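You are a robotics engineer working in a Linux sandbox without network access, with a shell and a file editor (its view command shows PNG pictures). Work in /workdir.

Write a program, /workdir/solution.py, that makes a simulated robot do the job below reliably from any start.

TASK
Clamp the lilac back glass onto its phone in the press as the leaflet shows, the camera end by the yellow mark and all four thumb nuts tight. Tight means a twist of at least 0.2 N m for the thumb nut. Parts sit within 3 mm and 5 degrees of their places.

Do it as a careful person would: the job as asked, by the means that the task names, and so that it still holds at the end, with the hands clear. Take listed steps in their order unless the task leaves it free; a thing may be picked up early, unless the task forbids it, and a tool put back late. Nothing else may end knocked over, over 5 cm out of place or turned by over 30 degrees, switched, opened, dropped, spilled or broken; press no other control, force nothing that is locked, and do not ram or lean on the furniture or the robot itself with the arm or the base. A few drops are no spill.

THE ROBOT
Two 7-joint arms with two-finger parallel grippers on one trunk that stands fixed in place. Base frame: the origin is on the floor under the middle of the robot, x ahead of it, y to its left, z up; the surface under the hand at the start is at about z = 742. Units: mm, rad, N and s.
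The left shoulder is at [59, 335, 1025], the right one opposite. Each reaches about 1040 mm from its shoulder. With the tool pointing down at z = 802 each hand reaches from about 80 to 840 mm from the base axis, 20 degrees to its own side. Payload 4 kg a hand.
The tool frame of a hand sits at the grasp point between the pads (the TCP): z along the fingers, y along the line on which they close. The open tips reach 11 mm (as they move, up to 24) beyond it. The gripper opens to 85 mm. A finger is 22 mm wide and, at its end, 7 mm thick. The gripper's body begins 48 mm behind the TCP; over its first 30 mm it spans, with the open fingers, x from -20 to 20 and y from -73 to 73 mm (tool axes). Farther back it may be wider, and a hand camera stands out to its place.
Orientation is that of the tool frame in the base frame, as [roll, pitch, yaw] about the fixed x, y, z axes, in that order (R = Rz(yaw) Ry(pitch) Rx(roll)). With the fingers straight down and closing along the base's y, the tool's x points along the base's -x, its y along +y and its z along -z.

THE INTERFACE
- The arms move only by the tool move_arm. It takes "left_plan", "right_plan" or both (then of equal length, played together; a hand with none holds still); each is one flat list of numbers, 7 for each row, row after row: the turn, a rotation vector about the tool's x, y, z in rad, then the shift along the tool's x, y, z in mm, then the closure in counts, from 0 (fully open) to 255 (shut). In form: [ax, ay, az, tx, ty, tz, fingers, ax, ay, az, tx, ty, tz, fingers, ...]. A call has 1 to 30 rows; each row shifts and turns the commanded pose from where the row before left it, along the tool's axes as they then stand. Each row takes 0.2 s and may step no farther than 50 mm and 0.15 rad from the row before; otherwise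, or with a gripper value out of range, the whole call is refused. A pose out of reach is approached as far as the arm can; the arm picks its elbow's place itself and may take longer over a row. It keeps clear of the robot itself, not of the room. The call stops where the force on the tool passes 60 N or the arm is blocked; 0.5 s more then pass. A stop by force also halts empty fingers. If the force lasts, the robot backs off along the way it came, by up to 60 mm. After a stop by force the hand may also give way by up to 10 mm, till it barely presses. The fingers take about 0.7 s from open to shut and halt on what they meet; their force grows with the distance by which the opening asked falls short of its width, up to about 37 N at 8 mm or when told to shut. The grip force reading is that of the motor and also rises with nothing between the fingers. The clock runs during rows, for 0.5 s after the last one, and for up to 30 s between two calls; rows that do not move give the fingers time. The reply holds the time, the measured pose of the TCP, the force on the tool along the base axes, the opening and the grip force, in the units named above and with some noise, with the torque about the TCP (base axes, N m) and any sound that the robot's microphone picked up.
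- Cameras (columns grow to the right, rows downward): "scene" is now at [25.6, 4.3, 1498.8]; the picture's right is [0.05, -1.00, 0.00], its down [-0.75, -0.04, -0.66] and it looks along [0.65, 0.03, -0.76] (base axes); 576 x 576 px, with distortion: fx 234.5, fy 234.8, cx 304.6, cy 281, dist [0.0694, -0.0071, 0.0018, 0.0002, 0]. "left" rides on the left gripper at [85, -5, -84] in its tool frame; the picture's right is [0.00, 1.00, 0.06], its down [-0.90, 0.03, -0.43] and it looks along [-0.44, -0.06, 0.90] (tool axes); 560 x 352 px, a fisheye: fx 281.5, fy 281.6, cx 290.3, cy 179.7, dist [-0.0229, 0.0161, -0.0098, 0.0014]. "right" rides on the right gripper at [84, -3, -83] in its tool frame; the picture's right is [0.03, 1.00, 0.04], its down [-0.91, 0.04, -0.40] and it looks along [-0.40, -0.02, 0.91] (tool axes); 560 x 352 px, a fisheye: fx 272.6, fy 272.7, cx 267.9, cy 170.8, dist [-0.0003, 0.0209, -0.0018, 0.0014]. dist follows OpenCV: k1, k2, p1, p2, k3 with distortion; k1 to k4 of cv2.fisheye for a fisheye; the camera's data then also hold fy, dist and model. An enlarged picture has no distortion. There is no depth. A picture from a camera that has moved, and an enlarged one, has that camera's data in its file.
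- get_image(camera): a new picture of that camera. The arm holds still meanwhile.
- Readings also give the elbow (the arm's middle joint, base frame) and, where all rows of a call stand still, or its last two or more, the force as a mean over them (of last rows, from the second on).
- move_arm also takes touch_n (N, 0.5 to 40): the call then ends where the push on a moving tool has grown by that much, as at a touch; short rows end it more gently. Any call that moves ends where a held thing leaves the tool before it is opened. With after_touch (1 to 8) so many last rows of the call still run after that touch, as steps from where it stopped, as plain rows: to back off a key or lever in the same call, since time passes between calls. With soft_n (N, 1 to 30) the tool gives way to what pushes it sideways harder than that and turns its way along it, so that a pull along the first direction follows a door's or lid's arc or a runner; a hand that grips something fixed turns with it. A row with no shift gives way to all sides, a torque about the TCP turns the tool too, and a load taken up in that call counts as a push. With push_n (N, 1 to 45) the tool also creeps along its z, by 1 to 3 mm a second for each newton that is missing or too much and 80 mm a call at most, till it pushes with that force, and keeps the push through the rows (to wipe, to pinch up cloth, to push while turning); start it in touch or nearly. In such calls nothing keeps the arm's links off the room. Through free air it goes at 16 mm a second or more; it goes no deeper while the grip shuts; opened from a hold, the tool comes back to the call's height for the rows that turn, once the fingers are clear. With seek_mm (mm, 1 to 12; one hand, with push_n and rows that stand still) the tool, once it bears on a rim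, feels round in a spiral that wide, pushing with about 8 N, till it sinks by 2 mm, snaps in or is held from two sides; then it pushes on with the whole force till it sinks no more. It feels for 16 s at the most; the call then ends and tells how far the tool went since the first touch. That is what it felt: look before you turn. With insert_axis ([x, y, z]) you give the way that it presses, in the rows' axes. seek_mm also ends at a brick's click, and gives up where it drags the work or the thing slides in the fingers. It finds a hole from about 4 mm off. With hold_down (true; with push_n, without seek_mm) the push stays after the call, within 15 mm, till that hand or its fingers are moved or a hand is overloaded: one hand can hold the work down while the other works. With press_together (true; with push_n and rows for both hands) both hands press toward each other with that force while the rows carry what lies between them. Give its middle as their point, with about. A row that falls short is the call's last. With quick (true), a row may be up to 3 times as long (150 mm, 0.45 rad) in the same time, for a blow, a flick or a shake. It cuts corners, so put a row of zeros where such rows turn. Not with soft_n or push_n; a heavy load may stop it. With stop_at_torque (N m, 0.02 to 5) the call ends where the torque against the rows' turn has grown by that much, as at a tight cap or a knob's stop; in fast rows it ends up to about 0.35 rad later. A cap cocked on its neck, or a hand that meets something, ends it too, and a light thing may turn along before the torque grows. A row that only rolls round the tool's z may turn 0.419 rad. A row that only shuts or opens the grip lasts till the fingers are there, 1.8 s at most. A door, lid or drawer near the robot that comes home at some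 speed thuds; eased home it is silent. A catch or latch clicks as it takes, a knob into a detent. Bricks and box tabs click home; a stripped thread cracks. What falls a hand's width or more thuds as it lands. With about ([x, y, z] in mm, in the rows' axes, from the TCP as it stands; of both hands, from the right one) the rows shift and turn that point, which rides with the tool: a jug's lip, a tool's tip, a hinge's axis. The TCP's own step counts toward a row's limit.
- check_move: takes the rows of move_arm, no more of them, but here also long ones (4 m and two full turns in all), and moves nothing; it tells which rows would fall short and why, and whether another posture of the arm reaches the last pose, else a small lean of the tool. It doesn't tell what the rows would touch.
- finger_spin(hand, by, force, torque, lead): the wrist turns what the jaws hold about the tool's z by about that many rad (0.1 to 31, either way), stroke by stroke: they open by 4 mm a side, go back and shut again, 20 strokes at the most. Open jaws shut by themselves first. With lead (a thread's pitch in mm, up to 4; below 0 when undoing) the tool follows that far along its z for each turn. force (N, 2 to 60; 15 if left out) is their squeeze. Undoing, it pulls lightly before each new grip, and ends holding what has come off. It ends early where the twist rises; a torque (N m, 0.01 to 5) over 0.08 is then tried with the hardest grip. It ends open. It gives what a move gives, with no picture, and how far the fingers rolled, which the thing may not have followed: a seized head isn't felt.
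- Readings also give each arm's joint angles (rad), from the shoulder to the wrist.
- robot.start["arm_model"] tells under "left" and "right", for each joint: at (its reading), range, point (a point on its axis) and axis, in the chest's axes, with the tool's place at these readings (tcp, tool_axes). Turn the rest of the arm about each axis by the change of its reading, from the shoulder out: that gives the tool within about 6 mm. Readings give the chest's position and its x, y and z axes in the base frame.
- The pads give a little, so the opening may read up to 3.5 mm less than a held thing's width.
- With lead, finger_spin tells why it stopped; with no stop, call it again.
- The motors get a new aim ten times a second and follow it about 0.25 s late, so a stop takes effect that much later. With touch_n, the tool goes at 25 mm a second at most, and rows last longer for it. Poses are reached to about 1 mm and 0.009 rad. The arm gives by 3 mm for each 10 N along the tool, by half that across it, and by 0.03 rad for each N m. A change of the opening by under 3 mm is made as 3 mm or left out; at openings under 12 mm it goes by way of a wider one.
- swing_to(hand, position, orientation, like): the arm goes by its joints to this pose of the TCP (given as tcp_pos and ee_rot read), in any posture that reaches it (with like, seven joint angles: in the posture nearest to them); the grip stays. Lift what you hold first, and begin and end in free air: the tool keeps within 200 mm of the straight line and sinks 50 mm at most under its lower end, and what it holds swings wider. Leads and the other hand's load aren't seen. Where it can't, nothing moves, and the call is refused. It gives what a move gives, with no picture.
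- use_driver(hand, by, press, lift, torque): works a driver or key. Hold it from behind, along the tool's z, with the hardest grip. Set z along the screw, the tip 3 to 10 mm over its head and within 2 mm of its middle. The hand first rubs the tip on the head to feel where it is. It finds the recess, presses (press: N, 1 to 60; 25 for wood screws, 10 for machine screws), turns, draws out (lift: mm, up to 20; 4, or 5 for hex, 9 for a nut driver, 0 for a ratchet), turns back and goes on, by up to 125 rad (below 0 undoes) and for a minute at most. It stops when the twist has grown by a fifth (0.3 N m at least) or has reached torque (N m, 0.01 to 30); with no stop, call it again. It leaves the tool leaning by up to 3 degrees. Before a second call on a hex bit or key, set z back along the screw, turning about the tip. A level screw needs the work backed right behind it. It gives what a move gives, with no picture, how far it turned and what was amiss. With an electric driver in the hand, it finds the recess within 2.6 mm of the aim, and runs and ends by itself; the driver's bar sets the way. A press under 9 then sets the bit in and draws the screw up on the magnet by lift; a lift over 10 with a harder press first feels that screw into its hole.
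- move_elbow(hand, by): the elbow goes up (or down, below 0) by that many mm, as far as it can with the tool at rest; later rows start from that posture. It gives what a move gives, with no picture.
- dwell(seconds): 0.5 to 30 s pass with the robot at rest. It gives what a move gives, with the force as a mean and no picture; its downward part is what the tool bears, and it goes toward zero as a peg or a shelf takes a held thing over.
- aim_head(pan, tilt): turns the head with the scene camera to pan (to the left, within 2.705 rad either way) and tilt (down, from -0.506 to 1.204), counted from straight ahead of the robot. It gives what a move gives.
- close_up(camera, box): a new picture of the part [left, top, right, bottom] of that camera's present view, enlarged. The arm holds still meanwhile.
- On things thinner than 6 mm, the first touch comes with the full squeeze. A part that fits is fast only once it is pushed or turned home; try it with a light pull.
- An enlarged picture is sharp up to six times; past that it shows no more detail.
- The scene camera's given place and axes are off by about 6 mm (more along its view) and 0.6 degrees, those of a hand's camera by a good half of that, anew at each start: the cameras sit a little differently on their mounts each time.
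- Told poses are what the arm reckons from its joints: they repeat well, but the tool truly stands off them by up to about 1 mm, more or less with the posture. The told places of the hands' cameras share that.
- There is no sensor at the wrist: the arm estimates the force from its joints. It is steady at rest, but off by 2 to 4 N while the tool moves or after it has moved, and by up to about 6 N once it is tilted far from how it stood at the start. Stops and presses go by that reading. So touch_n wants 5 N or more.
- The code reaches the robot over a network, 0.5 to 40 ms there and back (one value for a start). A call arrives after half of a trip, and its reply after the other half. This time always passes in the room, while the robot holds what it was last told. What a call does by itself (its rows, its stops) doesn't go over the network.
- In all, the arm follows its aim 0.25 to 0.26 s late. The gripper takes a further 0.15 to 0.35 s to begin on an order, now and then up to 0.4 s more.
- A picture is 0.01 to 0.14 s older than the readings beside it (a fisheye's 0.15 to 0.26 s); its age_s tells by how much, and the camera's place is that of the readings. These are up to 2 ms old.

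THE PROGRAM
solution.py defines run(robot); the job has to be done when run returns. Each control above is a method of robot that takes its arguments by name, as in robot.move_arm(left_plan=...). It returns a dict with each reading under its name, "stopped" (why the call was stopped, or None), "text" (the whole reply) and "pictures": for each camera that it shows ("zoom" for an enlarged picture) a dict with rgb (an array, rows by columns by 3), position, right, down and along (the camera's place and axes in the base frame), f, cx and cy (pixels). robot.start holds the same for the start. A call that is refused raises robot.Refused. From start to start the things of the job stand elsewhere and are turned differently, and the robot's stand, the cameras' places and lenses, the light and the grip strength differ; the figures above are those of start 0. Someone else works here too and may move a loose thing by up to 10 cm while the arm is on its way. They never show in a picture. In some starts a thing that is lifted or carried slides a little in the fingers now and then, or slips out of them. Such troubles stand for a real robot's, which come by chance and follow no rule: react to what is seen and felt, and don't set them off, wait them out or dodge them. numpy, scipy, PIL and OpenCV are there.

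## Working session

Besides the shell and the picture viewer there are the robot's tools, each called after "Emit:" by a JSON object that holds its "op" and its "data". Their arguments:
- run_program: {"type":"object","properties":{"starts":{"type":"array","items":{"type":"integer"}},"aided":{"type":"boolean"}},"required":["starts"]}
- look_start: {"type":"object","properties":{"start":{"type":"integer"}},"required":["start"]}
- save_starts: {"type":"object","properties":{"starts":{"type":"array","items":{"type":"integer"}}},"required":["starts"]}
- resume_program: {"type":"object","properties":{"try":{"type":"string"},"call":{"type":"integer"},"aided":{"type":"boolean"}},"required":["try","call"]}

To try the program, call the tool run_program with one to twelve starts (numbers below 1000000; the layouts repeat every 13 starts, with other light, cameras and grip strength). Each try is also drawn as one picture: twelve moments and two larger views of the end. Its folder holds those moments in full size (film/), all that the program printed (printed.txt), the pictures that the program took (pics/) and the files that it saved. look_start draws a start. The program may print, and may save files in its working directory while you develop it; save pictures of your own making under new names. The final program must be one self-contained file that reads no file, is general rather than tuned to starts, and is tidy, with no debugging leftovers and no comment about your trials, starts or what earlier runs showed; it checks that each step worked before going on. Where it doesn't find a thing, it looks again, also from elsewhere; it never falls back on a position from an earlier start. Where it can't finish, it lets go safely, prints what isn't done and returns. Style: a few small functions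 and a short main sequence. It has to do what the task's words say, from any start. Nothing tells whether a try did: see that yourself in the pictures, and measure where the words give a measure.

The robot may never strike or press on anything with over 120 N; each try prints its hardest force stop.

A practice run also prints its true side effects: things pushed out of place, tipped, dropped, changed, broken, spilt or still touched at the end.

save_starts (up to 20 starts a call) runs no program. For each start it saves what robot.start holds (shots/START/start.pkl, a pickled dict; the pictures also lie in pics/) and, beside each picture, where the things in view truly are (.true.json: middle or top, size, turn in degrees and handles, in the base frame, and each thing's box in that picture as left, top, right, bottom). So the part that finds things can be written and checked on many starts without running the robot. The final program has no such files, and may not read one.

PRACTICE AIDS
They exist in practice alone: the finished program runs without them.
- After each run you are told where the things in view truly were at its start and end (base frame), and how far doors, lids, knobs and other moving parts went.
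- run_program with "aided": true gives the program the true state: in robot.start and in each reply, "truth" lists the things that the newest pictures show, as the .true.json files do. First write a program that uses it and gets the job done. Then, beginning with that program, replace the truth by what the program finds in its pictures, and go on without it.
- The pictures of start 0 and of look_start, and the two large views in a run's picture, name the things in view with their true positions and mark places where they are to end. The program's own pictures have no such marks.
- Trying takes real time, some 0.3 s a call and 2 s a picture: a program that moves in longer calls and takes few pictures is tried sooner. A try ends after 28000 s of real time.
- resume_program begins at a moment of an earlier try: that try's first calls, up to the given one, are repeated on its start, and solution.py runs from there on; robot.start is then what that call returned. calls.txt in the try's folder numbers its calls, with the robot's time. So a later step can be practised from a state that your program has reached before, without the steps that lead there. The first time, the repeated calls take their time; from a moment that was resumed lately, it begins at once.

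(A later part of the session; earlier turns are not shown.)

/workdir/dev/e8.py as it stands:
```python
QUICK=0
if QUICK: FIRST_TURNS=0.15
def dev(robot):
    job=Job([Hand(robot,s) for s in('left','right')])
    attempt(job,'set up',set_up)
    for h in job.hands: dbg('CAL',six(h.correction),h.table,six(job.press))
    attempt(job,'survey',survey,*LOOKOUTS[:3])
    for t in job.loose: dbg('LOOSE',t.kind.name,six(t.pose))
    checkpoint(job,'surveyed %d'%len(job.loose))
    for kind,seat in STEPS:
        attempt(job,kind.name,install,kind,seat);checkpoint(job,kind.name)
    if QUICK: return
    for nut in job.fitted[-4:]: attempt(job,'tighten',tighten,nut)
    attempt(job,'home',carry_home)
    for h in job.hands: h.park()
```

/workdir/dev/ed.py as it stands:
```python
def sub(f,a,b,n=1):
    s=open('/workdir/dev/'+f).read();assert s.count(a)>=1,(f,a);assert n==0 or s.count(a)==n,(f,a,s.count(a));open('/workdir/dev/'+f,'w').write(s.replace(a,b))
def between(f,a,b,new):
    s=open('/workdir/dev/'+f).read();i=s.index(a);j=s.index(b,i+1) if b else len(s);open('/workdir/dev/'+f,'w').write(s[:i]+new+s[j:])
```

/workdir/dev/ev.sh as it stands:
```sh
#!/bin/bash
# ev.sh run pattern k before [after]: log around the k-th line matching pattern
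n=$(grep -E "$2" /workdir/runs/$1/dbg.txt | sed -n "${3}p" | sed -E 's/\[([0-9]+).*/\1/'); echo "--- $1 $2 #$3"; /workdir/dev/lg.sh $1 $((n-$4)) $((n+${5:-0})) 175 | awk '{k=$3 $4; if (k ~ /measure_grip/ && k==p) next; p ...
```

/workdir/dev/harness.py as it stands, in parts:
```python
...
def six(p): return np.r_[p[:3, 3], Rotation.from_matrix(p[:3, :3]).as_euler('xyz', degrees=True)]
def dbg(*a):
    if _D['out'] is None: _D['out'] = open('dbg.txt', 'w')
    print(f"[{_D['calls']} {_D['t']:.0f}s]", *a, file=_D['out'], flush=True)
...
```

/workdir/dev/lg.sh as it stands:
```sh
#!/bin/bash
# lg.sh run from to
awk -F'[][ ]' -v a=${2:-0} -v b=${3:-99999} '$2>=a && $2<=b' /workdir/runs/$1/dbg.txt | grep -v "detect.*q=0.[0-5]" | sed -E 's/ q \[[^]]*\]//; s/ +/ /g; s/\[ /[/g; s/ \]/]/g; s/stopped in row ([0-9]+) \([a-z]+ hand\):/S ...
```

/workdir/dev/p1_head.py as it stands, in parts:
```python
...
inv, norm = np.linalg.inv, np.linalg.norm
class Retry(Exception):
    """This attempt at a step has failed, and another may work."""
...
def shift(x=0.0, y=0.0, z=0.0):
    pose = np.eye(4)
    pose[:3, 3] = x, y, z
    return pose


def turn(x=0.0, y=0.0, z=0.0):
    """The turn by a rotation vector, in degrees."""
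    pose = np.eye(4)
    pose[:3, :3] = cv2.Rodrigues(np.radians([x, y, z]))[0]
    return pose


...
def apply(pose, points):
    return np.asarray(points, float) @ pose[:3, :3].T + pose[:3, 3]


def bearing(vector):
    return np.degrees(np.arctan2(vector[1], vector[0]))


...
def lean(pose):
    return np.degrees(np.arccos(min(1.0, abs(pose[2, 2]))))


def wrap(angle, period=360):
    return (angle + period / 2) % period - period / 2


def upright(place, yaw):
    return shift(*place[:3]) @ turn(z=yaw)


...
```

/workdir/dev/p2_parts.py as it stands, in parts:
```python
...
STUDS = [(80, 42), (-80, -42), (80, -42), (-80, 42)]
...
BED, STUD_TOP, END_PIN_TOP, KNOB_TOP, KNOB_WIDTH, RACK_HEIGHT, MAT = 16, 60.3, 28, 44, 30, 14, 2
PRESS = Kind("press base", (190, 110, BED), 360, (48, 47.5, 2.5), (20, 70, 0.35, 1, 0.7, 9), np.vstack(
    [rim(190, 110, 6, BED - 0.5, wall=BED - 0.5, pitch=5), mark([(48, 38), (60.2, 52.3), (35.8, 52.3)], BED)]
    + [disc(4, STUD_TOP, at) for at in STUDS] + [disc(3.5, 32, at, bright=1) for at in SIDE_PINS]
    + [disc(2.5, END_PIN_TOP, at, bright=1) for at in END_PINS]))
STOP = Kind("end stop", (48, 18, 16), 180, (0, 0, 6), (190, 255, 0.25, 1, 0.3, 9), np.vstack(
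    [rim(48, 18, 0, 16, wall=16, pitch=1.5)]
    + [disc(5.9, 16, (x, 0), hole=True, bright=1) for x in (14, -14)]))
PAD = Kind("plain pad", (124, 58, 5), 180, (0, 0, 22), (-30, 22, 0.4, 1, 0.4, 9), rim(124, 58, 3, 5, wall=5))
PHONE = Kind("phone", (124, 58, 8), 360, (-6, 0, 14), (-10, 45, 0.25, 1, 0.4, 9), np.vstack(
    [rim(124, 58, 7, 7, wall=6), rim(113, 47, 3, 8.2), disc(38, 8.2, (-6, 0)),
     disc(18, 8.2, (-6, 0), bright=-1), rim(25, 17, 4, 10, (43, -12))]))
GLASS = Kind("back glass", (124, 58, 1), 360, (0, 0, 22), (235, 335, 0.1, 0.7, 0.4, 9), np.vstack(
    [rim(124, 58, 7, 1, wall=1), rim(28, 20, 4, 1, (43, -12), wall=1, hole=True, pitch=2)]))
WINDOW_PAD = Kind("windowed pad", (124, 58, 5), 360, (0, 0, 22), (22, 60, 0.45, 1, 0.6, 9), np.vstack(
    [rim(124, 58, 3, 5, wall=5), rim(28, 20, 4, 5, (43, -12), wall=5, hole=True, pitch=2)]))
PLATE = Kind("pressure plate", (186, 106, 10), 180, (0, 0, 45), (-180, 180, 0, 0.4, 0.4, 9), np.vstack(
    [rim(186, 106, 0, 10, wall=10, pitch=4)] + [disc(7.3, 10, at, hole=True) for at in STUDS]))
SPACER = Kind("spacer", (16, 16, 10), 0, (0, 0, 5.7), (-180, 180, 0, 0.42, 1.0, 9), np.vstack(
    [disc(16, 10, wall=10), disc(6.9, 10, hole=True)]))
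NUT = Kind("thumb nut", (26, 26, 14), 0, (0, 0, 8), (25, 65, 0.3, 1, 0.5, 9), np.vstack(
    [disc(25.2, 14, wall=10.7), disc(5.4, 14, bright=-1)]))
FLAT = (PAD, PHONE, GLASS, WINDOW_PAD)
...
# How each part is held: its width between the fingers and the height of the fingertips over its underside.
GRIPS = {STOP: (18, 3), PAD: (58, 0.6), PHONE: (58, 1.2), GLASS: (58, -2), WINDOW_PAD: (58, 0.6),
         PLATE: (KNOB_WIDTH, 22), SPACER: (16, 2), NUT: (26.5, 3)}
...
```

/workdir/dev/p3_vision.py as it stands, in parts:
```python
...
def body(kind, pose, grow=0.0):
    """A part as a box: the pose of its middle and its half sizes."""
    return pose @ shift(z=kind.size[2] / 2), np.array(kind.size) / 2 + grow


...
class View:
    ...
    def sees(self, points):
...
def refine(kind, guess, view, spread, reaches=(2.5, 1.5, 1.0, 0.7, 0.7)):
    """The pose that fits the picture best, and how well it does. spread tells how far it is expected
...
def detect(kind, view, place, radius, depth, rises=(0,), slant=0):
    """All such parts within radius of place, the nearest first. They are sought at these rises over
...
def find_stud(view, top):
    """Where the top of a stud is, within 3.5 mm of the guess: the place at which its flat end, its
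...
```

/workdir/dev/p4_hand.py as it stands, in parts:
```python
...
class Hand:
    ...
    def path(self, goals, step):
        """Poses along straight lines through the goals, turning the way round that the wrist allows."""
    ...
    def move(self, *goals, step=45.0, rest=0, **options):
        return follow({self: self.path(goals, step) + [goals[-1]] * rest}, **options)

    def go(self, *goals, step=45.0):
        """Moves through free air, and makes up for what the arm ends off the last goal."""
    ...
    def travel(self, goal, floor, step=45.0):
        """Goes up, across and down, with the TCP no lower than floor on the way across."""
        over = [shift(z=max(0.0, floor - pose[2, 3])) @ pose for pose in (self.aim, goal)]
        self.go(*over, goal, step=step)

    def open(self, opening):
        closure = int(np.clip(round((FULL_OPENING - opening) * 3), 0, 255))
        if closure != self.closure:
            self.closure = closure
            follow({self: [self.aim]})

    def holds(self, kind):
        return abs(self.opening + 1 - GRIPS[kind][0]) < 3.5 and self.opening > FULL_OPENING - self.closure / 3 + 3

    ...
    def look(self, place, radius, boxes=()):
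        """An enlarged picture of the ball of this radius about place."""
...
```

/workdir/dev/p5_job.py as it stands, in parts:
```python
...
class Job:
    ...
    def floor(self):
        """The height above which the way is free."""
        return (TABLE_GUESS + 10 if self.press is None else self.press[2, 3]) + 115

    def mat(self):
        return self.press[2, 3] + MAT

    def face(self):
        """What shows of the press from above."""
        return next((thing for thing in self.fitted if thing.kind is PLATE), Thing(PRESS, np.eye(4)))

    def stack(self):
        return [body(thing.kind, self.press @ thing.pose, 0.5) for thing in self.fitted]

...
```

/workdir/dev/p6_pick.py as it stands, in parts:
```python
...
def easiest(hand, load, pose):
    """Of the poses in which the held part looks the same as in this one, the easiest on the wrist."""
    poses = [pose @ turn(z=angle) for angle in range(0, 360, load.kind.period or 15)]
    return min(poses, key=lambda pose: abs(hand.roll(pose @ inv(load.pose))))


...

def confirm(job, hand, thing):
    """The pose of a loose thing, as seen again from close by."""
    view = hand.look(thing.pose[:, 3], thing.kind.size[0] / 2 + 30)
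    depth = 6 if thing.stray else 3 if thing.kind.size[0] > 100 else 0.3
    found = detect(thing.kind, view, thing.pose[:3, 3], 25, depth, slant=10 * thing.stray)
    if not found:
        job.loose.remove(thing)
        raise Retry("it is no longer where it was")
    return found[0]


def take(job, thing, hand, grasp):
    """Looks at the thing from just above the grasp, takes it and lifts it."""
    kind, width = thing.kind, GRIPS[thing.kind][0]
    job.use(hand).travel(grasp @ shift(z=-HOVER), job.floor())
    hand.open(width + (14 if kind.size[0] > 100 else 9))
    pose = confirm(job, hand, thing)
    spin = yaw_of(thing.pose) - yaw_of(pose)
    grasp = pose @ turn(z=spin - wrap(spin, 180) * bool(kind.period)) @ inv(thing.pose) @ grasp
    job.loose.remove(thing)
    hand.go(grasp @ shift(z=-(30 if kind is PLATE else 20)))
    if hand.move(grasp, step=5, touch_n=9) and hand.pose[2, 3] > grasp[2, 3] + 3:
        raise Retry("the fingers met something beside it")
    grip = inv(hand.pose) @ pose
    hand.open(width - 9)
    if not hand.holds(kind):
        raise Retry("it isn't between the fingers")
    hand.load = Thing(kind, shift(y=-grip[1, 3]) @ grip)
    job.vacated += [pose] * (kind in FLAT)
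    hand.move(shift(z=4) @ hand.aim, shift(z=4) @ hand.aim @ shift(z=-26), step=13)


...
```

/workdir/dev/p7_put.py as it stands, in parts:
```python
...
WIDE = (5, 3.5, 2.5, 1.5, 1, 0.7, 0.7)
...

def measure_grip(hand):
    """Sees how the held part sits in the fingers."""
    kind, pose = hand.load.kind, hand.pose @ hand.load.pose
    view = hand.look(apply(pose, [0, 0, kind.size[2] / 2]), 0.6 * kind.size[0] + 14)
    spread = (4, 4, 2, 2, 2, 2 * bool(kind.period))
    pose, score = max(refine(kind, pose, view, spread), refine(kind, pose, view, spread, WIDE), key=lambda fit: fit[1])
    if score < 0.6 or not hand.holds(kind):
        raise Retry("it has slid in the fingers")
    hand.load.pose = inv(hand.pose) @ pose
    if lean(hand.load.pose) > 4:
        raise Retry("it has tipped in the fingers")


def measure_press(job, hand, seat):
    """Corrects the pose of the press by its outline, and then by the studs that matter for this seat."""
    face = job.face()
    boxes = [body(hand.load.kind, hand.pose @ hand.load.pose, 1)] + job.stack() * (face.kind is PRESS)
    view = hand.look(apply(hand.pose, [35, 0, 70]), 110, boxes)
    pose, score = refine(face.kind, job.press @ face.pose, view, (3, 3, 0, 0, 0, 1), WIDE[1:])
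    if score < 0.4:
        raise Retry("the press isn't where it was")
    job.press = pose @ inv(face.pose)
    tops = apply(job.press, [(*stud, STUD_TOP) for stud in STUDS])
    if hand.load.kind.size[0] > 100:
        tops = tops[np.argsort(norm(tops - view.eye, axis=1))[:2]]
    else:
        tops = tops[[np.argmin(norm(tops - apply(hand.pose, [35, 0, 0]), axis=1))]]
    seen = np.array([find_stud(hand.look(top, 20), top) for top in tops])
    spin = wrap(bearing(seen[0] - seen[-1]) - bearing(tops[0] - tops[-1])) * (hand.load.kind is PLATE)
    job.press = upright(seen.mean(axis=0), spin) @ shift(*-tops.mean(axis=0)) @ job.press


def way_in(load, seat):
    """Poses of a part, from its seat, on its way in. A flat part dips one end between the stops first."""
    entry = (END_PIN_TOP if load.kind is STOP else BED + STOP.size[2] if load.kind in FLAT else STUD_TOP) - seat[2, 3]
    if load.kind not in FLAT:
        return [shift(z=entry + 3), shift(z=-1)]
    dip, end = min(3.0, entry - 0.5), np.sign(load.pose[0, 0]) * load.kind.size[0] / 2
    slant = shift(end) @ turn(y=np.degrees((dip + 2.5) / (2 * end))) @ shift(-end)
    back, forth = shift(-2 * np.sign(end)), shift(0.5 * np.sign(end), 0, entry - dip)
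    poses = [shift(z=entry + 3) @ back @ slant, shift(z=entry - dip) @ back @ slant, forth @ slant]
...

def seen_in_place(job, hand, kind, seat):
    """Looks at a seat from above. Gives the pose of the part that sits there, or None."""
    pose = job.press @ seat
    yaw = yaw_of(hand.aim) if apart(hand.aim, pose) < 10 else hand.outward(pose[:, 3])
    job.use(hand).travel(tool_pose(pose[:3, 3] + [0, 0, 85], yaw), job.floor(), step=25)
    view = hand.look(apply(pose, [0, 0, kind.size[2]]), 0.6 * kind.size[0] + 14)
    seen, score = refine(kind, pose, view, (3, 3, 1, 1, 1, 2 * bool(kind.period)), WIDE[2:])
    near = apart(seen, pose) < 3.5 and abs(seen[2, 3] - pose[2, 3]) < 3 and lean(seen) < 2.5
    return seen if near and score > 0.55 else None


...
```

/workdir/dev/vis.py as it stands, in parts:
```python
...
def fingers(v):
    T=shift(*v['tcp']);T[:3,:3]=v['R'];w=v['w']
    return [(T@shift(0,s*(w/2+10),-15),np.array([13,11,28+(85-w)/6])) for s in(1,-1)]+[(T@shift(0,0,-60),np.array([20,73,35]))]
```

```bash
cd /workdir/dev && grep -h "stud#" ../runs/01[67]_start*/dbg.txt | sed -E 's/.*d \[/[/' | tr '\n' ' ' | cut -c1-1800; python3 rv.py 017_start3 3 0.7 0 32 33 34
```

```text
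[-0.2 -0.1  0. ] [-0.3 -0.4  0. ] [ 0.  -0.1  0. ] [-0.4 -0.2  0. ] [-0.1 -0.1  0. ] [ 0.2 -0.5  0. ] [ 0.  -0.1  0. ] [-0.3 -0.1  0. ] [ 0.  -0.1  0. ] [-0.3 -0.1  0. ] [ 0.1 -0.1  0. ] [-0.3 -0.1  0. ] [0. 0. 0.] [-0.3 -0.1  0. ] [ 0.  -0.2  0. ] [ 0.1 -0.3  0. ] [-0.1 -0.1  0. ] [-0.2 -0.1  0. ] [0.1 0.1 0. ] [0.2 0.1 0. ] [-0.1 -0.1  0. ] [-0.2 -0.2  0. ] [ 0.  -0.1  0. ] [-0.1 -0.2  0. ] [0.1 0.  0. ] [ 0.  -0.4  0. ] [ 0.  -0.1  0. ] [3.3 1.7 0. ] [ 0.  -0.1  0. ] [3.1 1.5 0. ] [ 0.  -0.1  0. ] [2.9 1.4 0. ] [-0.1 -0.2  0. ] [-0.2 -0.5  0. ] [-0.3 -0.1  0. ] [-0.1  0.   0. ] [-0.3 -0.1  0. ] [ 0.  -0.2  0. ] 
```

View /workdir/view/m.png

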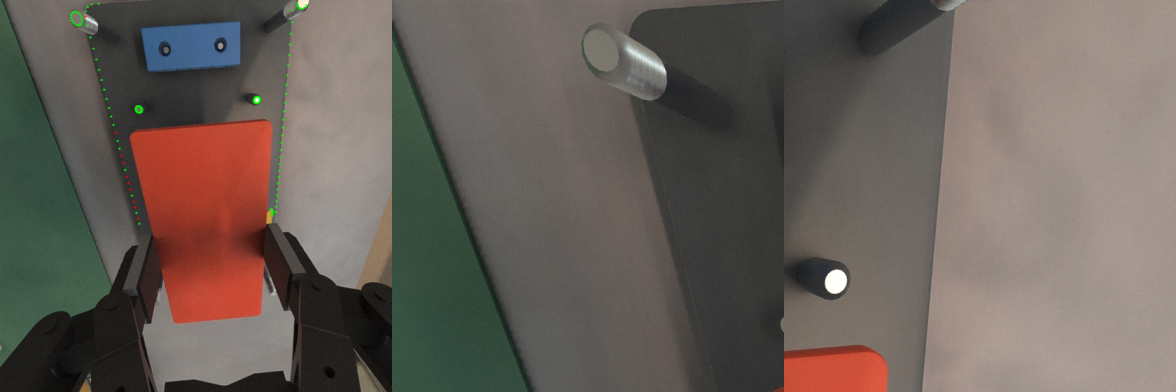

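```bash
cd /workdir/dev && cat > /tmp/e.py <<'EOF'
import sys; sys.path.insert(0,'/workdir/dev')
from ed import *
sub('p2_parts.py','''GRIPS = {STOP: (18, 3), PAD: (58, 0.6), PHONE: (58, 1.2), GLASS: (58, -2), WINDOW_PAD: (58, 0.6),''',
'''GRIPS = {STOP: (18, 3), PAD: (58, -1.2), PHONE: (58, -1.5), GLASS: (58, -4.5), WINDOW_PAD: (58, -2),''')
sub('p5_job.py','''    def face(self):''','''    def settled(self, pose):
        """The pose at the height of the mat or the rack, whichever is nearer."""
        return shift(z=self.mat() + RACK_HEIGHT * (pose[2, 3] > self.mat() + RACK_HEIGHT / 2) - pose[2, 3]) @ pose

    def face(self):''')
between('p6_pick.py','def confirm','def take','''def confirm(job, hand, thing):
    """The pose of a loose thing, as seen again from close by."""
    view = hand.look(thing.pose[:, 3], thing.kind.size[0] / 2 + 30)
    if thing.stray:
        found = detect(thing.kind, view, thing.pose[:3, 3], 25, 6, slant=10)
    else:
        found = detect(thing.kind, view, job.settled(thing.pose)[:3, 3], 25, 0.1)
    if not found:
        job.loose.remove(thing)
        raise Retry("it is no longer where it was")
    return found[0]


''')
between('p7_put.py','def measure_grip','def seen_in_place','''def measure_grip(hand):
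    """Sees how the held part sits in the fingers."""
    kind, pose = hand.load.kind, hand.pose @ hand.load.pose
    view = hand.look(apply(pose, [0, 0, kind.size[2] / 2]), 0.6 * kind.size[0] + 14)
    spread = (4, 4, 2, 2, 2, 2 * bool(kind.period))
    near, far = refine(kind, pose, view, spread), refine(kind, pose, view, spread, WIDE)
    pose, score = far if far[1] > near[1] + 0.1 else near
    if score < 0.6 or not hand.holds(kind):
        raise Retry("it has slid in the fingers")
    hand.load.pose = inv(hand.pose) @ pose
    if lean(hand.load.pose) > 4:
        raise Retry("it has tipped in the fingers")


def measure_press(job, hand):
    """Corrects the pose of the press by its outline, and then by the studs that the held part goes on."""
    face, kind = job.face(), hand.load.kind
    boxes = [body(kind, hand.pose @ hand.load.pose, 1)] + job.stack() * (face.kind is PRESS)
    view = hand.look(apply(hand.pose, [35, 0, 70]), 110, boxes)
    pose, score = refine(face.kind, job.press @ face.pose, view, (3, 3, 0, 0, 0, 1), WIDE[1:])
    if score < 0.4:
        raise Retry("the press isn't where it was")
    job.press = pose @ inv(face.pose)
    tops = apply(job.press, [(*stud, STUD_TOP) for stud in STUDS])
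    tops = tops[np.argsort(norm(tops - apply(hand.pose, [35, 0, 0]), axis=1))][:{PLATE: 2, SPACER: 1, NUT: 1}.get(kind, 0)]
    if len(tops) and view.sees(tops).all():
        seen = np.array([find_stud(hand.look(top, 20), top) for top in tops])
        spin = wrap(bearing(seen[0] - seen[-1]) - bearing(tops[0] - tops[-1]))
        job.press = upright(seen.mean(axis=0), spin) @ shift(*-tops.mean(axis=0)) @ job.press


def way_in(load, seat):
    """Poses of a part, from its seat, on its way in. A flat part dips one end between the stops first."""
    entry = (END_PIN_TOP if load.kind is STOP else BED + STOP.size[2] if load.kind in FLAT else STUD_TOP) - seat[2, 3]
    if load.kind not in FLAT:
        return [shift(z=entry + 3), shift(z=-1)]
    dip, end = min(3.0, entry - 0.5), np.sign(load.pose[0, 0]) * load.kind.size[0] / 2
    slant = shift(end) @ turn(y=np.degrees((dip + 2.5) / (2 * end))) @ shift(-end)
    back, forth = shift(-2 * np.sign(end)), shift(0.5 * np.sign(end), 0, entry - dip)
    return [shift(z=entry + 3) @ back @ slant, shift(z=entry - dip) @ back @ slant, forth @ slant, forth, shift(z=-0.7)]


def sink(hand, height):
    """Goes straight down to this height, and on after each touch for as long as it gains. Gives what is left."""
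    last = np.inf
    while height + 1.5 < hand.pose[2, 3] < last - 1:
        last = hand.pose[2, 3]
        hand.move(shift(z=height - hand.aim[2, 3]) @ hand.aim, step=1.5, rest=1, touch_n=13)
    return hand.pose[2, 3] - height


def put(job, hand, seat):
    """Carries the held part to the press, lines it up with its seat by sight, lowers it and lets go."""
    load = hand.load
    seat = inv(job.press) @ easiest(hand, load, job.press @ seat)
    way, above = way_in(load, seat), shift(z=STUD_TOP + 9 - seat[2, 3])

    def tool(offset):
        return job.press @ seat @ offset @ inv(load.pose)

    hand.travel(tool(above) @ shift(-22), job.floor() - 20 * (job.face().kind is PRESS), step=30)
    measure_grip(hand)
    measure_press(job, hand)
    hand.go(tool(above), tool(way[0]), step=20)
    measure_grip(hand)
    hand.go(tool(way[0]))
    bottom = tool(way[-1])[2, 3]
    hand.move(*map(tool, way[1:]), step=1.5, rest=1, touch_n=13)
    if load.kind is NUT or (load.kind not in FLAT and hand.pose[2, 3] > bottom + 3.5):
        hand.move(hand.aim, rest=2, push_n=8, seek_mm=3)
    short = sink(hand, bottom)
    measure_grip(hand)
    dbg("SEAT", load.kind.name, six(inv(job.press @ seat) @ hand.pose @ load.pose))
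    if short > 3.5 - min(0, GRIPS[load.kind][1] + 2):
        raise Retry("it doesn't go down into its seat")
    hand.open(GRIPS[load.kind][0] + 8)
    hand.load = None


''')
EOF
python3 /tmp/e.py && ./mk.sh e8.py
```

```text
(no output)
```

Emit:
{"op": "run_program", "data": {"starts": [3,4,5], "aided": true}}

```text
start 3: the program ran to its end; ended at 607 s after 320 calls; force stops 0; side effects: none; picture: runs/018_start3/film.png
truly, at the start (base frame, mm): press base middle [693.0, 81.0, 775.0], turned -100.0 degrees; plain silicone pad middle [822.0, 157.0, 748.0], turned -86.0 degrees; freshly glued phone middle [625.0, 315.0, 764.0], turned 87.0 degrees; lilac back glass middle [735.0, 323.0, 760.0], turned -95.0 degrees; windowed silicone pad middle [834.0, 313.0, 762.0], turned 97.0 degrees; pressure plate middle [833.0, -113.0, 767.0], turned -90.0 degrees; end stop middle [636.0, -158.0, 753.0], turned 105.0 degrees; end stop middle [673.0, -86.0, 753.0], turned -59.0 degrees; nylon spacer middle [643.0, -64.0, 750.0], turned -90.0 degrees; nylon spacer middle [720.0, -72.0, 750.0], turned -101.0 degrees; nylon spacer middle [752.0, 216.0, 750.0], turned -73.0 degrees; nylon spacer middle [626.0, -126.0, 750.0], turned -78.0 degrees; thumb nut middle [729.0, -226.0, 752.0], turned -82.0 degrees; thumb nut middle [625.0, 193.0, 752.0], turned -68.0 degrees; thumb nut middle [743.0, -135.0, 752.0], turned -114.0 degrees; thumb nut middle [700.0, -176.0, 752.0], turned -86.0 degrees
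truly, at the end (base frame, mm): press base middle [491.0, 3.0, 773.0], turned -88.0 degrees; plain silicone pad middle [491.0, 1.0, 762.0], turned -88.0 degrees; freshly glued phone middle [492.0, 1.0, 769.0], turned -88.0 degrees; lilac back glass middle [492.0, 3.0, 772.0], turned -88.0 degrees; windowed silicone pad middle [492.0, 2.0, 775.0], turned -88.0 degrees; pressure plate middle [674.0, -1.0, 772.0], turned -99.0 degrees; end stop middle [489.0, 74.0, 767.0], turned 92.0 degrees; end stop middle [494.0, -70.0, 767.0], turned -88.0 degrees; nylon spacer middle [605.0, -59.0, 750.0], turned -77.0 degrees; nylon spacer middle [720.0, -72.0, 750.0], turned -101.0 degrees; nylon spacer middle [752.0, 216.0, 750.0], turned -73.0 degrees; nylon spacer middle [626.0, -126.0, 750.0], turned -78.0 degrees; thumb nut middle [729.0, -226.0, 752.0], turned -82.0 degrees; thumb nut middle [625.0, 193.0, 752.0], turned -68.0 degrees; thumb nut middle [743.0, -135.0, 752.0], turned -114.0 degrees; thumb nut middle [700.0, -176.0, 752.0], turned -86.0 degrees
pressure plate: it is no longer where it was
pressure plate: the right hand met something on its way
pressure plate: the right hand met something on its way
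pressure plate: the right hand met something on its way
pressure plate: it is no longer where it was
File "solution.py", line 1092, in run
    try: dev(Proxy(robot))
         ~~~^^^^^^^^^^^^^^
  File "solution.py", line 1110, in dev
    attempt(job,kind.name,install,kind,seat);checkpoint(job,kind.name)
    ~~~~~~~^^^^^^^^^^^^^^^^^^^^^^^^^^^^^^^^^
  File "solution.py", line 1030, in attempt
    raise GiveUp(f"{name} failed again and again")
<run_path>.GiveUp: pressure plate failed again and again

real 618

start 4: the program ran to its end; ended at 653 s after 351 calls; force stops 0; side effects: none; picture: runs/018_start4/film.png
truly, at the start (base frame, mm): press base middle [691.0, 30.0, 778.0], turned -97.0 degrees; plain silicone pad middle [835.0, 75.0, 750.0], turned -108.0 degrees; freshly glued phone middle [692.0, 280.0, 767.0], turned -78.0 degrees; lilac back glass middle [786.0, 283.0, 762.0], turned -96.0 degrees; windowed silicone pad middle [885.0, 286.0, 764.0], turned -82.0 degrees; pressure plate middle [845.0, -146.0, 770.0], turned -84.0 degrees; end stop middle [653.0, 158.0, 756.0], turned -87.0 degrees; end stop middle [763.0, 151.0, 756.0], turned -109.0 degrees; nylon spacer middle [634.0, -184.0, 753.0], turned -85.0 degrees; nylon spacer middle [666.0, -115.0, 753.0], turned -126.0 degrees; nylon spacer middle [622.0, -93.0, 753.0], turned -82.0 degrees; nylon spacer middle [776.0, -267.0, 753.0], turned -74.0 degrees; thumb nut middle [663.0, -152.0, 755.0], turned -104.0 degrees; thumb nut middle [736.0, -145.0, 755.0], turned -106.0 degrees; thumb nut middle [724.0, -196.0, 755.0], turned -78.0 degrees; thumb nut middle [690.0, -229.0, 755.0], turned -104.0 degrees
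truly, at the end (base frame, mm): press base middle [497.0, 5.0, 776.0], turned -89.0 degrees; plain silicone pad middle [497.0, 4.0, 764.0], turned -90.0 degrees; freshly glued phone middle [497.0, 4.0, 771.0], turned -90.0 degrees; lilac back glass middle [496.0, 6.0, 775.0], turned -90.0 degrees; windowed silicone pad middle [496.0, 6.0, 778.0], turned -90.0 degrees; pressure plate middle [566.0, -17.0, 805.0], turned -128.0 degrees; end stop middle [496.0, 77.0, 770.0], turned -90.0 degrees; end stop middle [497.0, -67.0, 770.0], turned 90.0 degrees; nylon spacer middle [634.0, -184.0, 753.0], turned -85.0 degrees; nylon spacer middle [666.0, -115.0, 753.0], turned -126.0 degrees; nylon spacer middle [622.0, -93.0, 753.0], turned -82.0 degrees; nylon spacer middle [776.0, -267.0, 753.0], turned -74.0 degrees; thumb nut middle [663.0, -152.0, 755.0], turned -104.0 degrees; thumb nut middle [736.0, -145.0, 755.0], turned -106.0 degrees; thumb nut middle [724.0, -196.0, 755.0], turned -78.0 degrees; thumb nut middle [690.0, -229.0, 755.0], turned -104.0 degrees
back glass: it is no longer where it was
back glass: it is no longer where it was
pressure plate: it has slid in the fingers
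pressure plate: it is no longer where it was
pressure plate: it is no longer where it was
pressure plate: it is no longer where it was
pressure plate: it is no longer where it was
File "solution.py", line 1092, in run
    try: dev(Proxy(robot))
         ~~~^^^^^^^^^^^^^^
  File "solution.py", line 1110, in dev
    attempt(job,kind.name,install,kind,seat);checkpoint(job,kind.name)
    ~~~~~~~^^^^^^^^^^^^^^^^^^^^^^^^^^^^^^^^^
  File "solution.py", line 1030, in attempt
    raise GiveUp(f"{name} failed again and again")
<run_path>.GiveUp: pressure plate failed again and again

real 667

start 5: the program ran to its end; ended at 505 s after 220 calls; force stops 0; side effects: pr nut1 is still touched; picture: runs/018_start5/film.png
truly, at the start (base frame, mm): press base middle [691.0, -12.0, 763.0], turned -92.0 degrees; plain silicone pad middle [819.0, 33.0, 735.0], turned -116.0 degrees; freshly glued phone middle [653.0, 261.0, 751.0], turned 96.0 degrees; lilac back glass middle [776.0, 245.0, 747.0], turned 74.0 degrees; windowed silicone pad middle [873.0, 222.0, 749.0], turned -100.0 degrees; pressure plate middle [813.0, -216.0, 754.0], turned -85.0 degrees; end stop middle [649.0, 114.0, 740.0], turned -75.0 degrees; end stop middle [640.0, -200.0, 740.0], turned -101.0 degrees; nylon spacer middle [688.0, -175.0, 737.0], turned -56.0 degrees; nylon spacer middle [633.0, -133.0, 737.0], turned -87.0 degrees; nylon spacer middle [593.0, -171.0, 737.0], turned -84.0 degrees; nylon spacer middle [722.0, -346.0, 737.0], turned -93.0 degrees; thumb nut middle [707.0, -222.0, 739.0], turned -116.0 degrees; thumb nut middle [705.0, 121.0, 739.0], turned -122.0 degrees; thumb nut middle [587.0, -286.0, 739.0], turned -97.0 degrees; thumb nut middle [637.0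, -305.0, 739.0], turned -105.0 degrees
truly, at the end (base frame, mm): press base middle [497.0, -3.0, 761.0], turned -90.0 degrees; plain silicone pad middle [725.0, 88.0, 735.0], turned -135.0 degrees; freshly glued phone middle [653.0, 261.0, 751.0], turned 96.0 degrees; lilac back glass middle [776.0, 245.0, 747.0], turned 74.0 degrees; windowed silicone pad middle [873.0, 222.0, 749.0], turned -100.0 degrees; pressure plate middle [813.0, -216.0, 754.0], turned -85.0 degrees; end stop middle [497.0, 68.0, 754.0], turned -89.0 degrees; end stop middle [497.0, -74.0, 754.0], turned -91.0 degrees; nylon spacer middle [688.0, -175.0, 737.0], turned -56.0 degrees; nylon spacer middle [633.0, -133.0, 737.0], turned -87.0 degrees; nylon spacer middle [593.0, -171.0, 737.0], turned -84.0 degrees; nylon spacer middle [722.0, -346.0, 737.0], turned -93.0 degrees; thumb nut middle [707.0, -222.0, 739.0], turned -116.0 degrees; thumb nut middle [702.0, 125.0, 739.0], turned -117.0 degrees; thumb nut middle [587.0, -286.0, 739.0], turned -97.0 degrees; thumb nut middle [637.0, -305.0, 739.0], turned -105.0 degrees
plain pad: the fingers met something beside it
plain pad: the fingers met something beside it
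plain pad: the fingers met something beside it
plain pad: the fingers met something beside it
plain pad: the fingers met something beside it
):
  File "solution.py", line 1092, in run
    try: dev(Proxy(robot))
         ~~~^^^^^^^^^^^^^^
  File "solution.py", line 1110, in dev
    attempt(job,kind.name,install,kind,seat);checkpoint(job,kind.name)
    ~~~~~~~^^^^^^^^^^^^^^^^^^^^^^^^^^^^^^^^^
  File "solution.py", line 1030, in attempt
    raise GiveUp(f"{name} failed again and again")
<run_path>.GiveUp: plain pad failed again and again

real 524
```

```bash
cd /workdir/dev && for s in 3 4; do echo == $s; grep -E "PRINT|SEAT" ../runs/018_start$s/dbg.txt | cut -c1-100 | head -14; done; ./ev.sh 018_start3 PRINT 1 16 14 | cut -c1-170
```

```text
== 3
[83 206s] SEAT end stop [-0.4 -0.4 -0.3 -0.2  0.3 -0.2]
[102 228s] SEAT end stop [-0.2 -0.2 -0.  -0.1  0.2  0. ]
[134 292s] SEAT plain pad [ 1.8  0.6 -0.5 -0.2  0.7 -0.2]
[155 322s] SEAT phone [-0.7 -0.4  0.8  0.1 -0.  -0.1]
[176 349s] SEAT back glass [ 0.3 -0.5  3.9 -0.2 -0.2  0.1]
[208 403s] SEAT windowed pad [-0.5 -0.3  1.1 -0.4  0.1  0.2]
[228 433s] PRINT pressure plate: it is no longer where it was
[253 478s] PRINT pressure plate: the right hand met something on its way
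[255 482s] PRINT pressure plate: the right hand met something on its way
[285 534s] PRINT pressure plate: the right hand met something on its way
[320 607s] PRINT pressure plate: it is no longer where it was
[320 607s] PRINT File "solution.py", line 1092, in run
[320 607s] PRINT real 618
== 4
[80 206s] SEAT end stop [ 0.1 -0.2  0.4  0.1  0.3  0.1]
[113 253s] SEAT end stop [ 0.1 -0.1  0.2 -0.7  0.5  0. ]
[145 318s] SEAT plain pad [-0.4 -0.2 -0.2 -0.1 -0.1 -0.1]
[165 344s] SEAT phone [-0.1  0.1  0.1  0.1  0.2 -0.1]
[171 353s] PRINT back glass: it is no longer where it was
[187 385s] PRINT back glass: it is no longer where it was
[227 460s] SEAT back glass [ 0.9 -0.2  3.   0.  -0.5  0.2]
[261 517s] SEAT windowed pad [-1.3 -0.1  1.2  0.   0.  -0.1]
[291 560s] PRINT pressure plate: it has slid in the fingers
[308 588s] PRINT pressure plate: it is no longer where it was
[323 610s] PRINT pressure plate: it is no longer where it was
[337 632s] PRINT pressure plate: it is no longer where it was
[351 653s] PRINT pressure plate: it is no longer where it was
[351 653s] PRINT File "solution.py", line 1092, in run
--- 018_start3 PRINT #1
[212 410s] l [480.1 399.2 990.6] [180. -0.1 -14.8] w 65.6 0.1 F [-0.4,0.0,1.4] Tz -0.07 
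[213 414s] r [807.9 -113.2 860.3] [-180. -16.1 0.] w 25.7 0.1 F [-0.6,0.0,-0.2] Tz -0.18 
[214 415s] r [807.9 -113.2 860.3] [-180. -16.2 0.] w 43.5 0.0 F [-0.5,0.2,0.0] Tz -0.19 
[215 415s] fit#54 detect pressure plate [833. -113. 744.5 0. 0. 89.9] q=0.99 d [-0.2 0.3 0. 0. 0. -0.4] true [833.0,-113.0] 745.0 -90.0 0
[216 417s] r [818. -113. 820.] [-180. -16.1 0.] w 43.5 0.1 F [0.1,-0.9,0.8] Tz -0.05 
[217 418s] r [818.2 -113.2 820.9] [-180. -16.2 0.] w 43.5 0.0 F [0.3,-1.1,0.6] Tz 0.06 
[218 420s] r [826.6 -113. 792.9] [-180. -16.2 0.] w 43.5 0.0 F [-0.4,0.3,0.3] Tz -0.19 t9
[219 422s] r [825.8 -113.4 791.7] [-180. -16. 0.] w 32.1 42.6 F [0.1,0.6,-2.6] Tz -0.12 
[220 423s] r [820.5 -112.3 827.3] [-179.9 -16.3 0.] w 32.1 43.1 F [1.1,1.8,-1.7] Tz -0.14 
[221 426s] r [657.9 2. 805.1] [179.8 -16.2 -9.8] w 32.1 42.4 F [1.5,1.1,-5.7] Tz -0.14 
[222 427s] r [657.1 2.4 797.4] [179.4 -16.1 -9.6] w 31.6 43.1 F [0.9,1.0,-2.9] Tz -0.1 t9 STOP6 touch
[223 428s] r [658.1 1.9 798.1] [-179.9 -16.4 -9.8] w 41.6 0.1 F [0.9,0.9,0.9] Tz -0.18 
[224 429s] r [637.9 4.9 865.] [-179.9 -16.5 -9.8] w 41.6 0.0 F [0.4,1.1,0.7] Tz -0.23 
[225 431s] r [664.1 -0.7 860.1] [-179.5 -0.1 -9.7] w 41.6 0.1 F [-1.4,0.7,0.3] Tz -0.01 
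[226 432s] r [664.2 -0.2 860.5] [-179.8 -0.3 -9.8] w 41.6 0.1 F [-0.8,0.3,0.6] Tz -0.08 
[227 433s] r [664. -0.1 860.8] [-179.8 -0.3 -9.8] w 44.8 0.0 F [-0.9,0.2,0.5] Tz -0.09 
[228 433s] PRINT pressure plate: it is no longer where it was
[229 435s] r [664. -0.1 860.7] [-179.8 -0.3 -9.8] w 56.7 0.1 F [-0.9,0.4,0.5] Tz -0.09 
[230 435s] r [664. -0.1 860.7] [-179.8 -0.3 -9.8] w 56.7 0.0 F [-1.0,0.3,0.7] Tz -0.09 
[231 439s] r [480.4 -399.9 987.8] [179.8 -0.1 15.1] w 56.7 0.0 F [-1.0,0.9,-0.7] Tz -0.05 
[232 442s] l [534.9 -13.4 1024.8] [-179.7 0. -36.7] w 65.9 0.0 F [0.2,-1.9,0.0] Tz 0.09 
[233 444s] l [534.8 -13.2 1022.7] [-179.7 0. -36.7] w 65.6 0.2 F [1.1,-1.2,0.5] Tz 0.08 
[234 445s] l [533.5 -13.5 1022.7] [-179.7 0. -36.7] w 65.6 0.1 F [1.0,-0.9,0.4] Tz 0.11 
[235 446s] l [533.5 -13.5 1022.7] [-179.7 0. -36.7] w 85.3 0.0 F [1.0,-0.9,0.4] Tz 0.12 
[236 446s] fit#56 detect press base [496.2 7.7 743.6 0. 0. 91.4] q=0.99 d [0.6 -0. 0.1 0. 0. -0.6] true [495.0,7.0] 743.0 -88.0 0
[237 449s] l [495.9 8. 863.4] [-179.7 0. -36.7] w 85.3 0.1 F [0.2,-0.9,1.1] Tz 0.26 
[238 449s] fit#57 seen_in_place pressure plate [495.8 6.2 777.6 -1.5 -0.2 91.3] q=0.21 d [-1.5 0.4 -0.9 -1.5 -0.2 -0.1] true [664.0,0.0] 745.0 -100.0 4
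[239 453s] l [478.3 399.3 989.1] [179.9 -0.2 -14.9] w 85.3 0.1 F [-1.0,-0.9,1.0] Tz 0.18 
[240 456s] r [607. -4.7 1048.] [180. -10.1 28.8] w 56.7 0.1 F [0.7,0.5,0.0] Tz -0.07 
[241 458s] r [607.4 -3.5 1048.4] [180. -10.1 28.9] w 56.7 0.1 F [1.4,-0.6,0.0] Tz 0.0 
[242 459s] r [607.4 -3.5 1048.4] [180. -10.1 28.9] w 85.3 0.0 F [1.3,-0.4,0.0] Tz -0.02 
```

```bash
cd /workdir/dev && ./ev.sh 018_start4 PRINT 1 3 0 | cut -c1-170;  ./ev.sh 018_start4 PRINT 2 5 0 | grep -E "glass|\] l " | cut -c1-170; ./ev.sh 018_start4 PRINT 3 20 0 | cut -c1-170; ./ev.sh 018_start5 PRINT 1 14 0 | grep -v "detect [^p]" | cut -c1-170
```

```text
--- 018_start4 PRINT #1
[168 347s] fit#40 seen_in_place phone [497.9 4.8 765.8 -0.4 -0.4 90.3] q=0.92 d [0.2 -0.3 -0.6 -0.4 -0.4 -0.1] true [498.0,5.0] 767.0 -90.0 0
[168 347s] CHECKPOINT phone
[169 351s] l [817.7 280.3 853.6] [-179.9 -9.1 -5.9] w 65.5 0.0 F [-0.6,1.3,1.1] Tz 0.0 
[170 353s] l [817.7 280.3 853.7] [-179.9 -9.1 -5.9] w 22.0 0.1 F [-0.6,1.3,1.0] Tz -0.01 
[171 353s] PRINT back glass: it is no longer where it was
[182 379s] l [759. 271.4 940.1] [-179.8 -10.2 -4.1] w 85.1 0.1 F [0.4,-1.2,0.0] Tz 0.2 
[183 380s] l [759. 270.4 940.6] [-179.9 -9.8 -4.1] w 85.1 0.0 F [1.4,-0.8,0.0] Tz 0.16 
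[184 380s] fit#45 detect back glass [786.3 283.1 762.2 -0.1 0.4 84.2] q=1.00 d [-2.1 -1.1 14.9 -0.1 0.4 0.1] true [786.0,283.0] 762.0 -96.0 0
[184 380s] fit#45 detect back glass [786.3 283.1 762.3 -0.1 0.4 84.2] q=1.00 d [0.4 -0.8 -0.1 -0.1 0.4 0.1] true [786.0,283.0] 762.0 -96.0 0
[184 380s] fit#45 detect back glass [786.3 283.1 762.3 -0.1 0.4 84.2] q=1.00 d [2.6 1.9 -15.1 -0.1 0.4 0.1] true [786.0,283.0] 762.0 -96.0 0
[184 380s] fit#45 detect back glass [786.3 283.1 762.3 -0.1 0.4 84.2] q=1.00 d [7.5 4.5 -30.1 -0.1 0.4 -3.] true [786.0,283.0] 762.0 -96.0 0
[184 380s] fit#45 detect back glass [786.3 283.1 762.3 -0.1 0.4 84.2] q=1.00 d [12.7 6.5 -45.1 -0.1 0.4 -6.1] true [786.0,283.0] 762.0 -96.0 0
[184 380s] fit#45 detect back glass [786.3 283. 762.3 -0.1 -0.1 -95.8] q=0.75 d [4.9 -3.9 -45.1 -0.1 -0.1 -3.6] true [786.0,283.0] 762.0 -96.0 0
[185 384s] l [817.4 280. 853.6] [180. -9. -5.8] w 85.1 0.1 F [-1.1,0.5,1.3] Tz 0.08 
[186 385s] l [817.4 280. 853.7] [180. -9. -5.8] w 21.2 0.0 F [-1.0,0.5,1.3] Tz 0.09 
[187 385s] PRINT back glass: it is no longer where it was
--- 018_start4 PRINT #3
[271 532s] r [839.2 -146.6 795.8] [179.9 -15.8 6.] w 43.9 0.1 F [-0.9,1.8,-0.6] Tz 0.04 t9
[272 534s] r [839.6 -146.9 796.5] [179.8 -15.9 5.9] w 32.0 21.0 F [1.8,0.0,-0.3] Tz 0.12 
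[273 535s] r [829.2 -146.9 810.3] [179.8 -14.8 6.] w 32.0 20.8 F [-0.1,0.9,-6.7] Tz -0.18 
[274 538s] r [659.5 28.1 806.3] [179.7 -15.7 -7.] w 32.0 20.8 F [1.7,1.3,-6.1] Tz -0.19 
[275 540s] r [659.6 28.4 807.4] [179.7 -15.7 -7.] w 32.0 20.9 F [0.3,1.2,-6.8] Tz -0.14 
[276 541s] r [660.1 27.1 807.6] [179.7 -15.7 -7.] w 32.0 21.1 F [-1.7,0.3,-6.5] Tz 0.0 
[277 542s] r [659.8 27.9 796.2] [179.8 -15.8 -7.] w 32.0 20.8 F [-1.7,-2.0,-0.3] Tz 0.17 t9
[278 544s] r [659.8 27.9 796.5] [179.8 -15.8 -7.] w 41.9 0.1 F [-1.3,1.1,-0.1] Tz -0.07 
[279 545s] r [640.9 30.1 859.9] [179.7 -15.8 -7.] w 41.9 0.0 F [-0.7,0.7,-2.4] Tz -0.02 
[280 548s] r [667.1 25.7 865.3] [179.6 0.1 -7.3] w 41.9 0.2 F [0.5,2.8,-0.8] Tz -0.04 
[281 549s] r [666.9 26.8 864.5] [-179.9 0.2 -7.3] w 41.9 0.1 F [0.2,0.5,-0.7] Tz -0.11 
[282 550s] r [666.9 26.8 864.3] [-179.9 0.3 -7.3] w 41.9 0.1 F [0.2,0.5,-0.7] Tz -0.11 
[283 550s] fit#68 detect pressure plate [666.2 27.3 748.4 0. 0. 82.9] q=0.93 d [0.6 0.4 0. 0. 0. 0.6] true [666.0,27.0] 748.0 -97.0 0
[284 551s] r [666.5 27.7 824.4] [-179.9 0.2 -7.3] w 41.9 0.0 F [0.5,1.7,-0.5] Tz -0.19 
[285 553s] r [666. 28.1 794.2] [-179.9 0.3 -7.3] w 41.9 0.0 F [0.5,1.8,-1.1] Tz 0.02 t9
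[286 554s] r [666.1 27.2 794.7] [-180. 0.3 -7.4] w 31.7 20.8 F [-1.0,0.1,-1.1] Tz 0.03 
[287 555s] r [666.7 27.1 824.2] [-179.9 0.3 -7.4] w 31.7 20.2 F [0.2,2.1,-5.7] Tz -0.01 
[288 558s] r [476.2 3.4 862.1] [-180. 0.4 0.3] w 33.7 21.1 F [-0.3,1.7,-5.8] Tz 0.0 
[289 559s] r [476. 3.6 862.] [179.9 0.3 0.2] w 33.7 20.2 F [0.5,1.0,-6.7] Tz 0.04 
[290 560s] r [475.6 4.2 861.8] [179.8 0.3 0.2] w 33.7 21.2 F [-0.7,-1.0,-7.0] Tz -0.03 
[291 560s] fit#69 measure_grip pressure plate [476. 3.6 816.2 0.3 0.2 91.1] q=0.03 d [-0.4 -0.1 0.2 0.3 -0.1 0.8] true [494.0,-2.0] 782.0 -117.0 80
[291 560s] PRINT pressure plate: it has slid in the fingers
--- 018_start5 PRINT #1
[122 275s] fit#28 detect plain pad [804.6 39.5 732.4 0. 0. 64.2] q=0.96 d [-0.1 0.6 -0. 0. 0. -1.2] true [804.0,39.0] 732.0 -116.0 0
[123 276s] l [832.3 25.5 771.6] [-179.9 -23.9 -25.8] w 43.5 0.0 F [-1.1,-1.6,-2.8] Tz 0.1 
[124 278s] l [837.9 23.4 757.8] [-179.9 -23.9 -25.8] w 43.5 0.1 F [-0.6,-0.2,-2.1] Tz 0.11 t8
[125 283s] l [737. 63.5 761.8] [-179.5 -24.4 -26.] w 44.0 0.6 F [3.0,-1.6,2.7] Tz 0.06 t15
[126 285s] l [712.9 74.1 822.6] [-179.9 -23.9 -25.8] w 44.0 0.0 F [0.3,-1.2,-1.6] Tz 0.04 
[127 288s] l [695.6 88. 1030.8] [179.8 -10.1 -21.8] w 44.0 0.0 F [-0.4,0.9,-0.7] Tz 0.07 
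[128 289s] l [695.5 87.9 1033.] [179.8 -10.1 -21.8] w 44.0 0.1 F [0.0,0.7,-0.7] Tz 0.08 
[129 290s] l [695.7 87.4 1032.6] [-179.9 -10. -21.8] w 85.3 0.1 F [0.3,-0.3,-1.2] Tz -0.04 
[130 290s] fit#29 detect plain pad [724.7 88. 732.4 0. 0. 44.5] q=0.98 d [0.1 0.8 -0.1 0. 0. 0.9] true [724.0,88.0] 732.0 -135.0 0
[130 290s] fit#29 detect plain pad [724.7 88. 732.5 0. 0. 44.5] q=0.98 d [0.1 0.8 -14. 0. 0. 0.9] true [724.0,88.0] 732.0 -135.0 0
[130 290s] fit#29 detect phone [653.9 261.2 746.2 0. 0. -83.5] q=0.98 d [7.5 2.2 13.7 0. 0. -0.7] true [653.0,261.0] 746.0 96.0 0
[130 290s] fit#29 detect phone [654. 261.1 746.4 0. 0. -83.5] q=0.98 d [-0.1 0.7 -0.1 0. 0. -0.7] true [653.0,261.0] 746.0 96.0 0
[131 308s] l [723.8 87.6 820.9] [179.9 0. 44.4] w 84.8 0.1 F [0.2,0.7,-0.7] Tz -0.01 
[132 309s] l [724.6 87.6 821.] [179.9 0. 44.4] w 84.8 0.1 F [0.2,1.0,-0.3] Tz 0.04 
[133 310s] l [724.6 87.6 821.1] [179.9 0. 44.4] w 72.1 0.0 F [0.2,1.0,-0.4] Tz 0.04 
[134 310s] fit#30 detect plain pad [724.6 87.6 732.3 0. 0. 44.4] q=0.99 d [-0.4 -0.2 -0.2 0. 0. 0.8] true [724.0,88.0] 732.0 -135.0 0
[135 312s] l [724.3 87.2 770.4] [179.9 0. 44.4] w 72.1 0.1 F [-0.2,0.0,-1.6] Tz 0.0 
[136 313s] l [725.1 86.7 761.8] [-179.9 0. 44.4] w 72.4 0.6 F [-0.8,0.4,-0.2] Tz 0.11 t9 STOP4 touch
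[136 313s] PRINT plain pad: the fingers met something beside it
```

View /workdir/runs/018_start4/film.png

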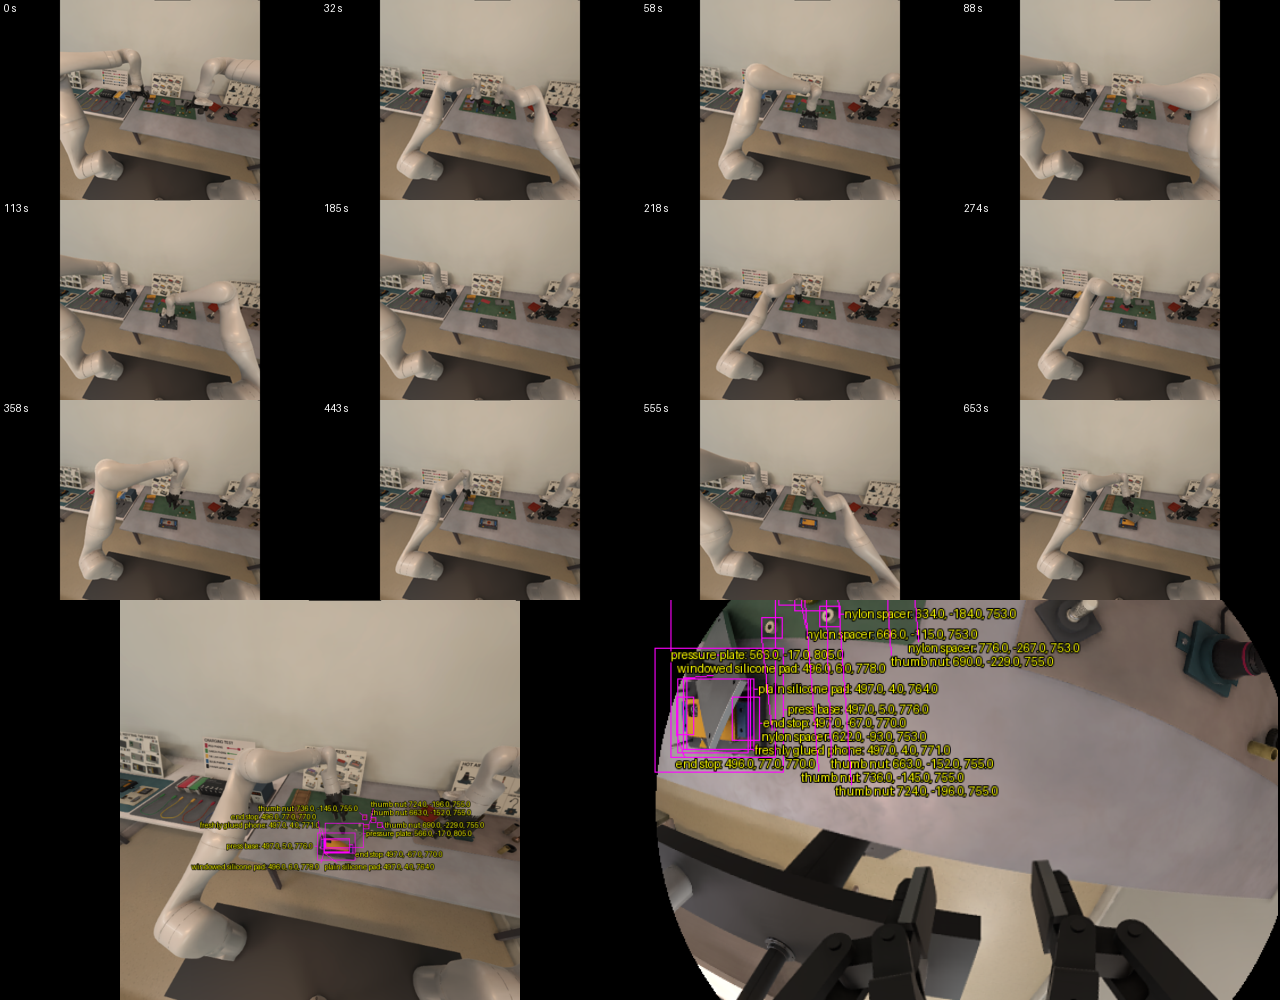

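```bash
cd /workdir/dev && python3 rv.py 018_start4 3 0.7 0 41 46 45
```

```text
(no output)
```

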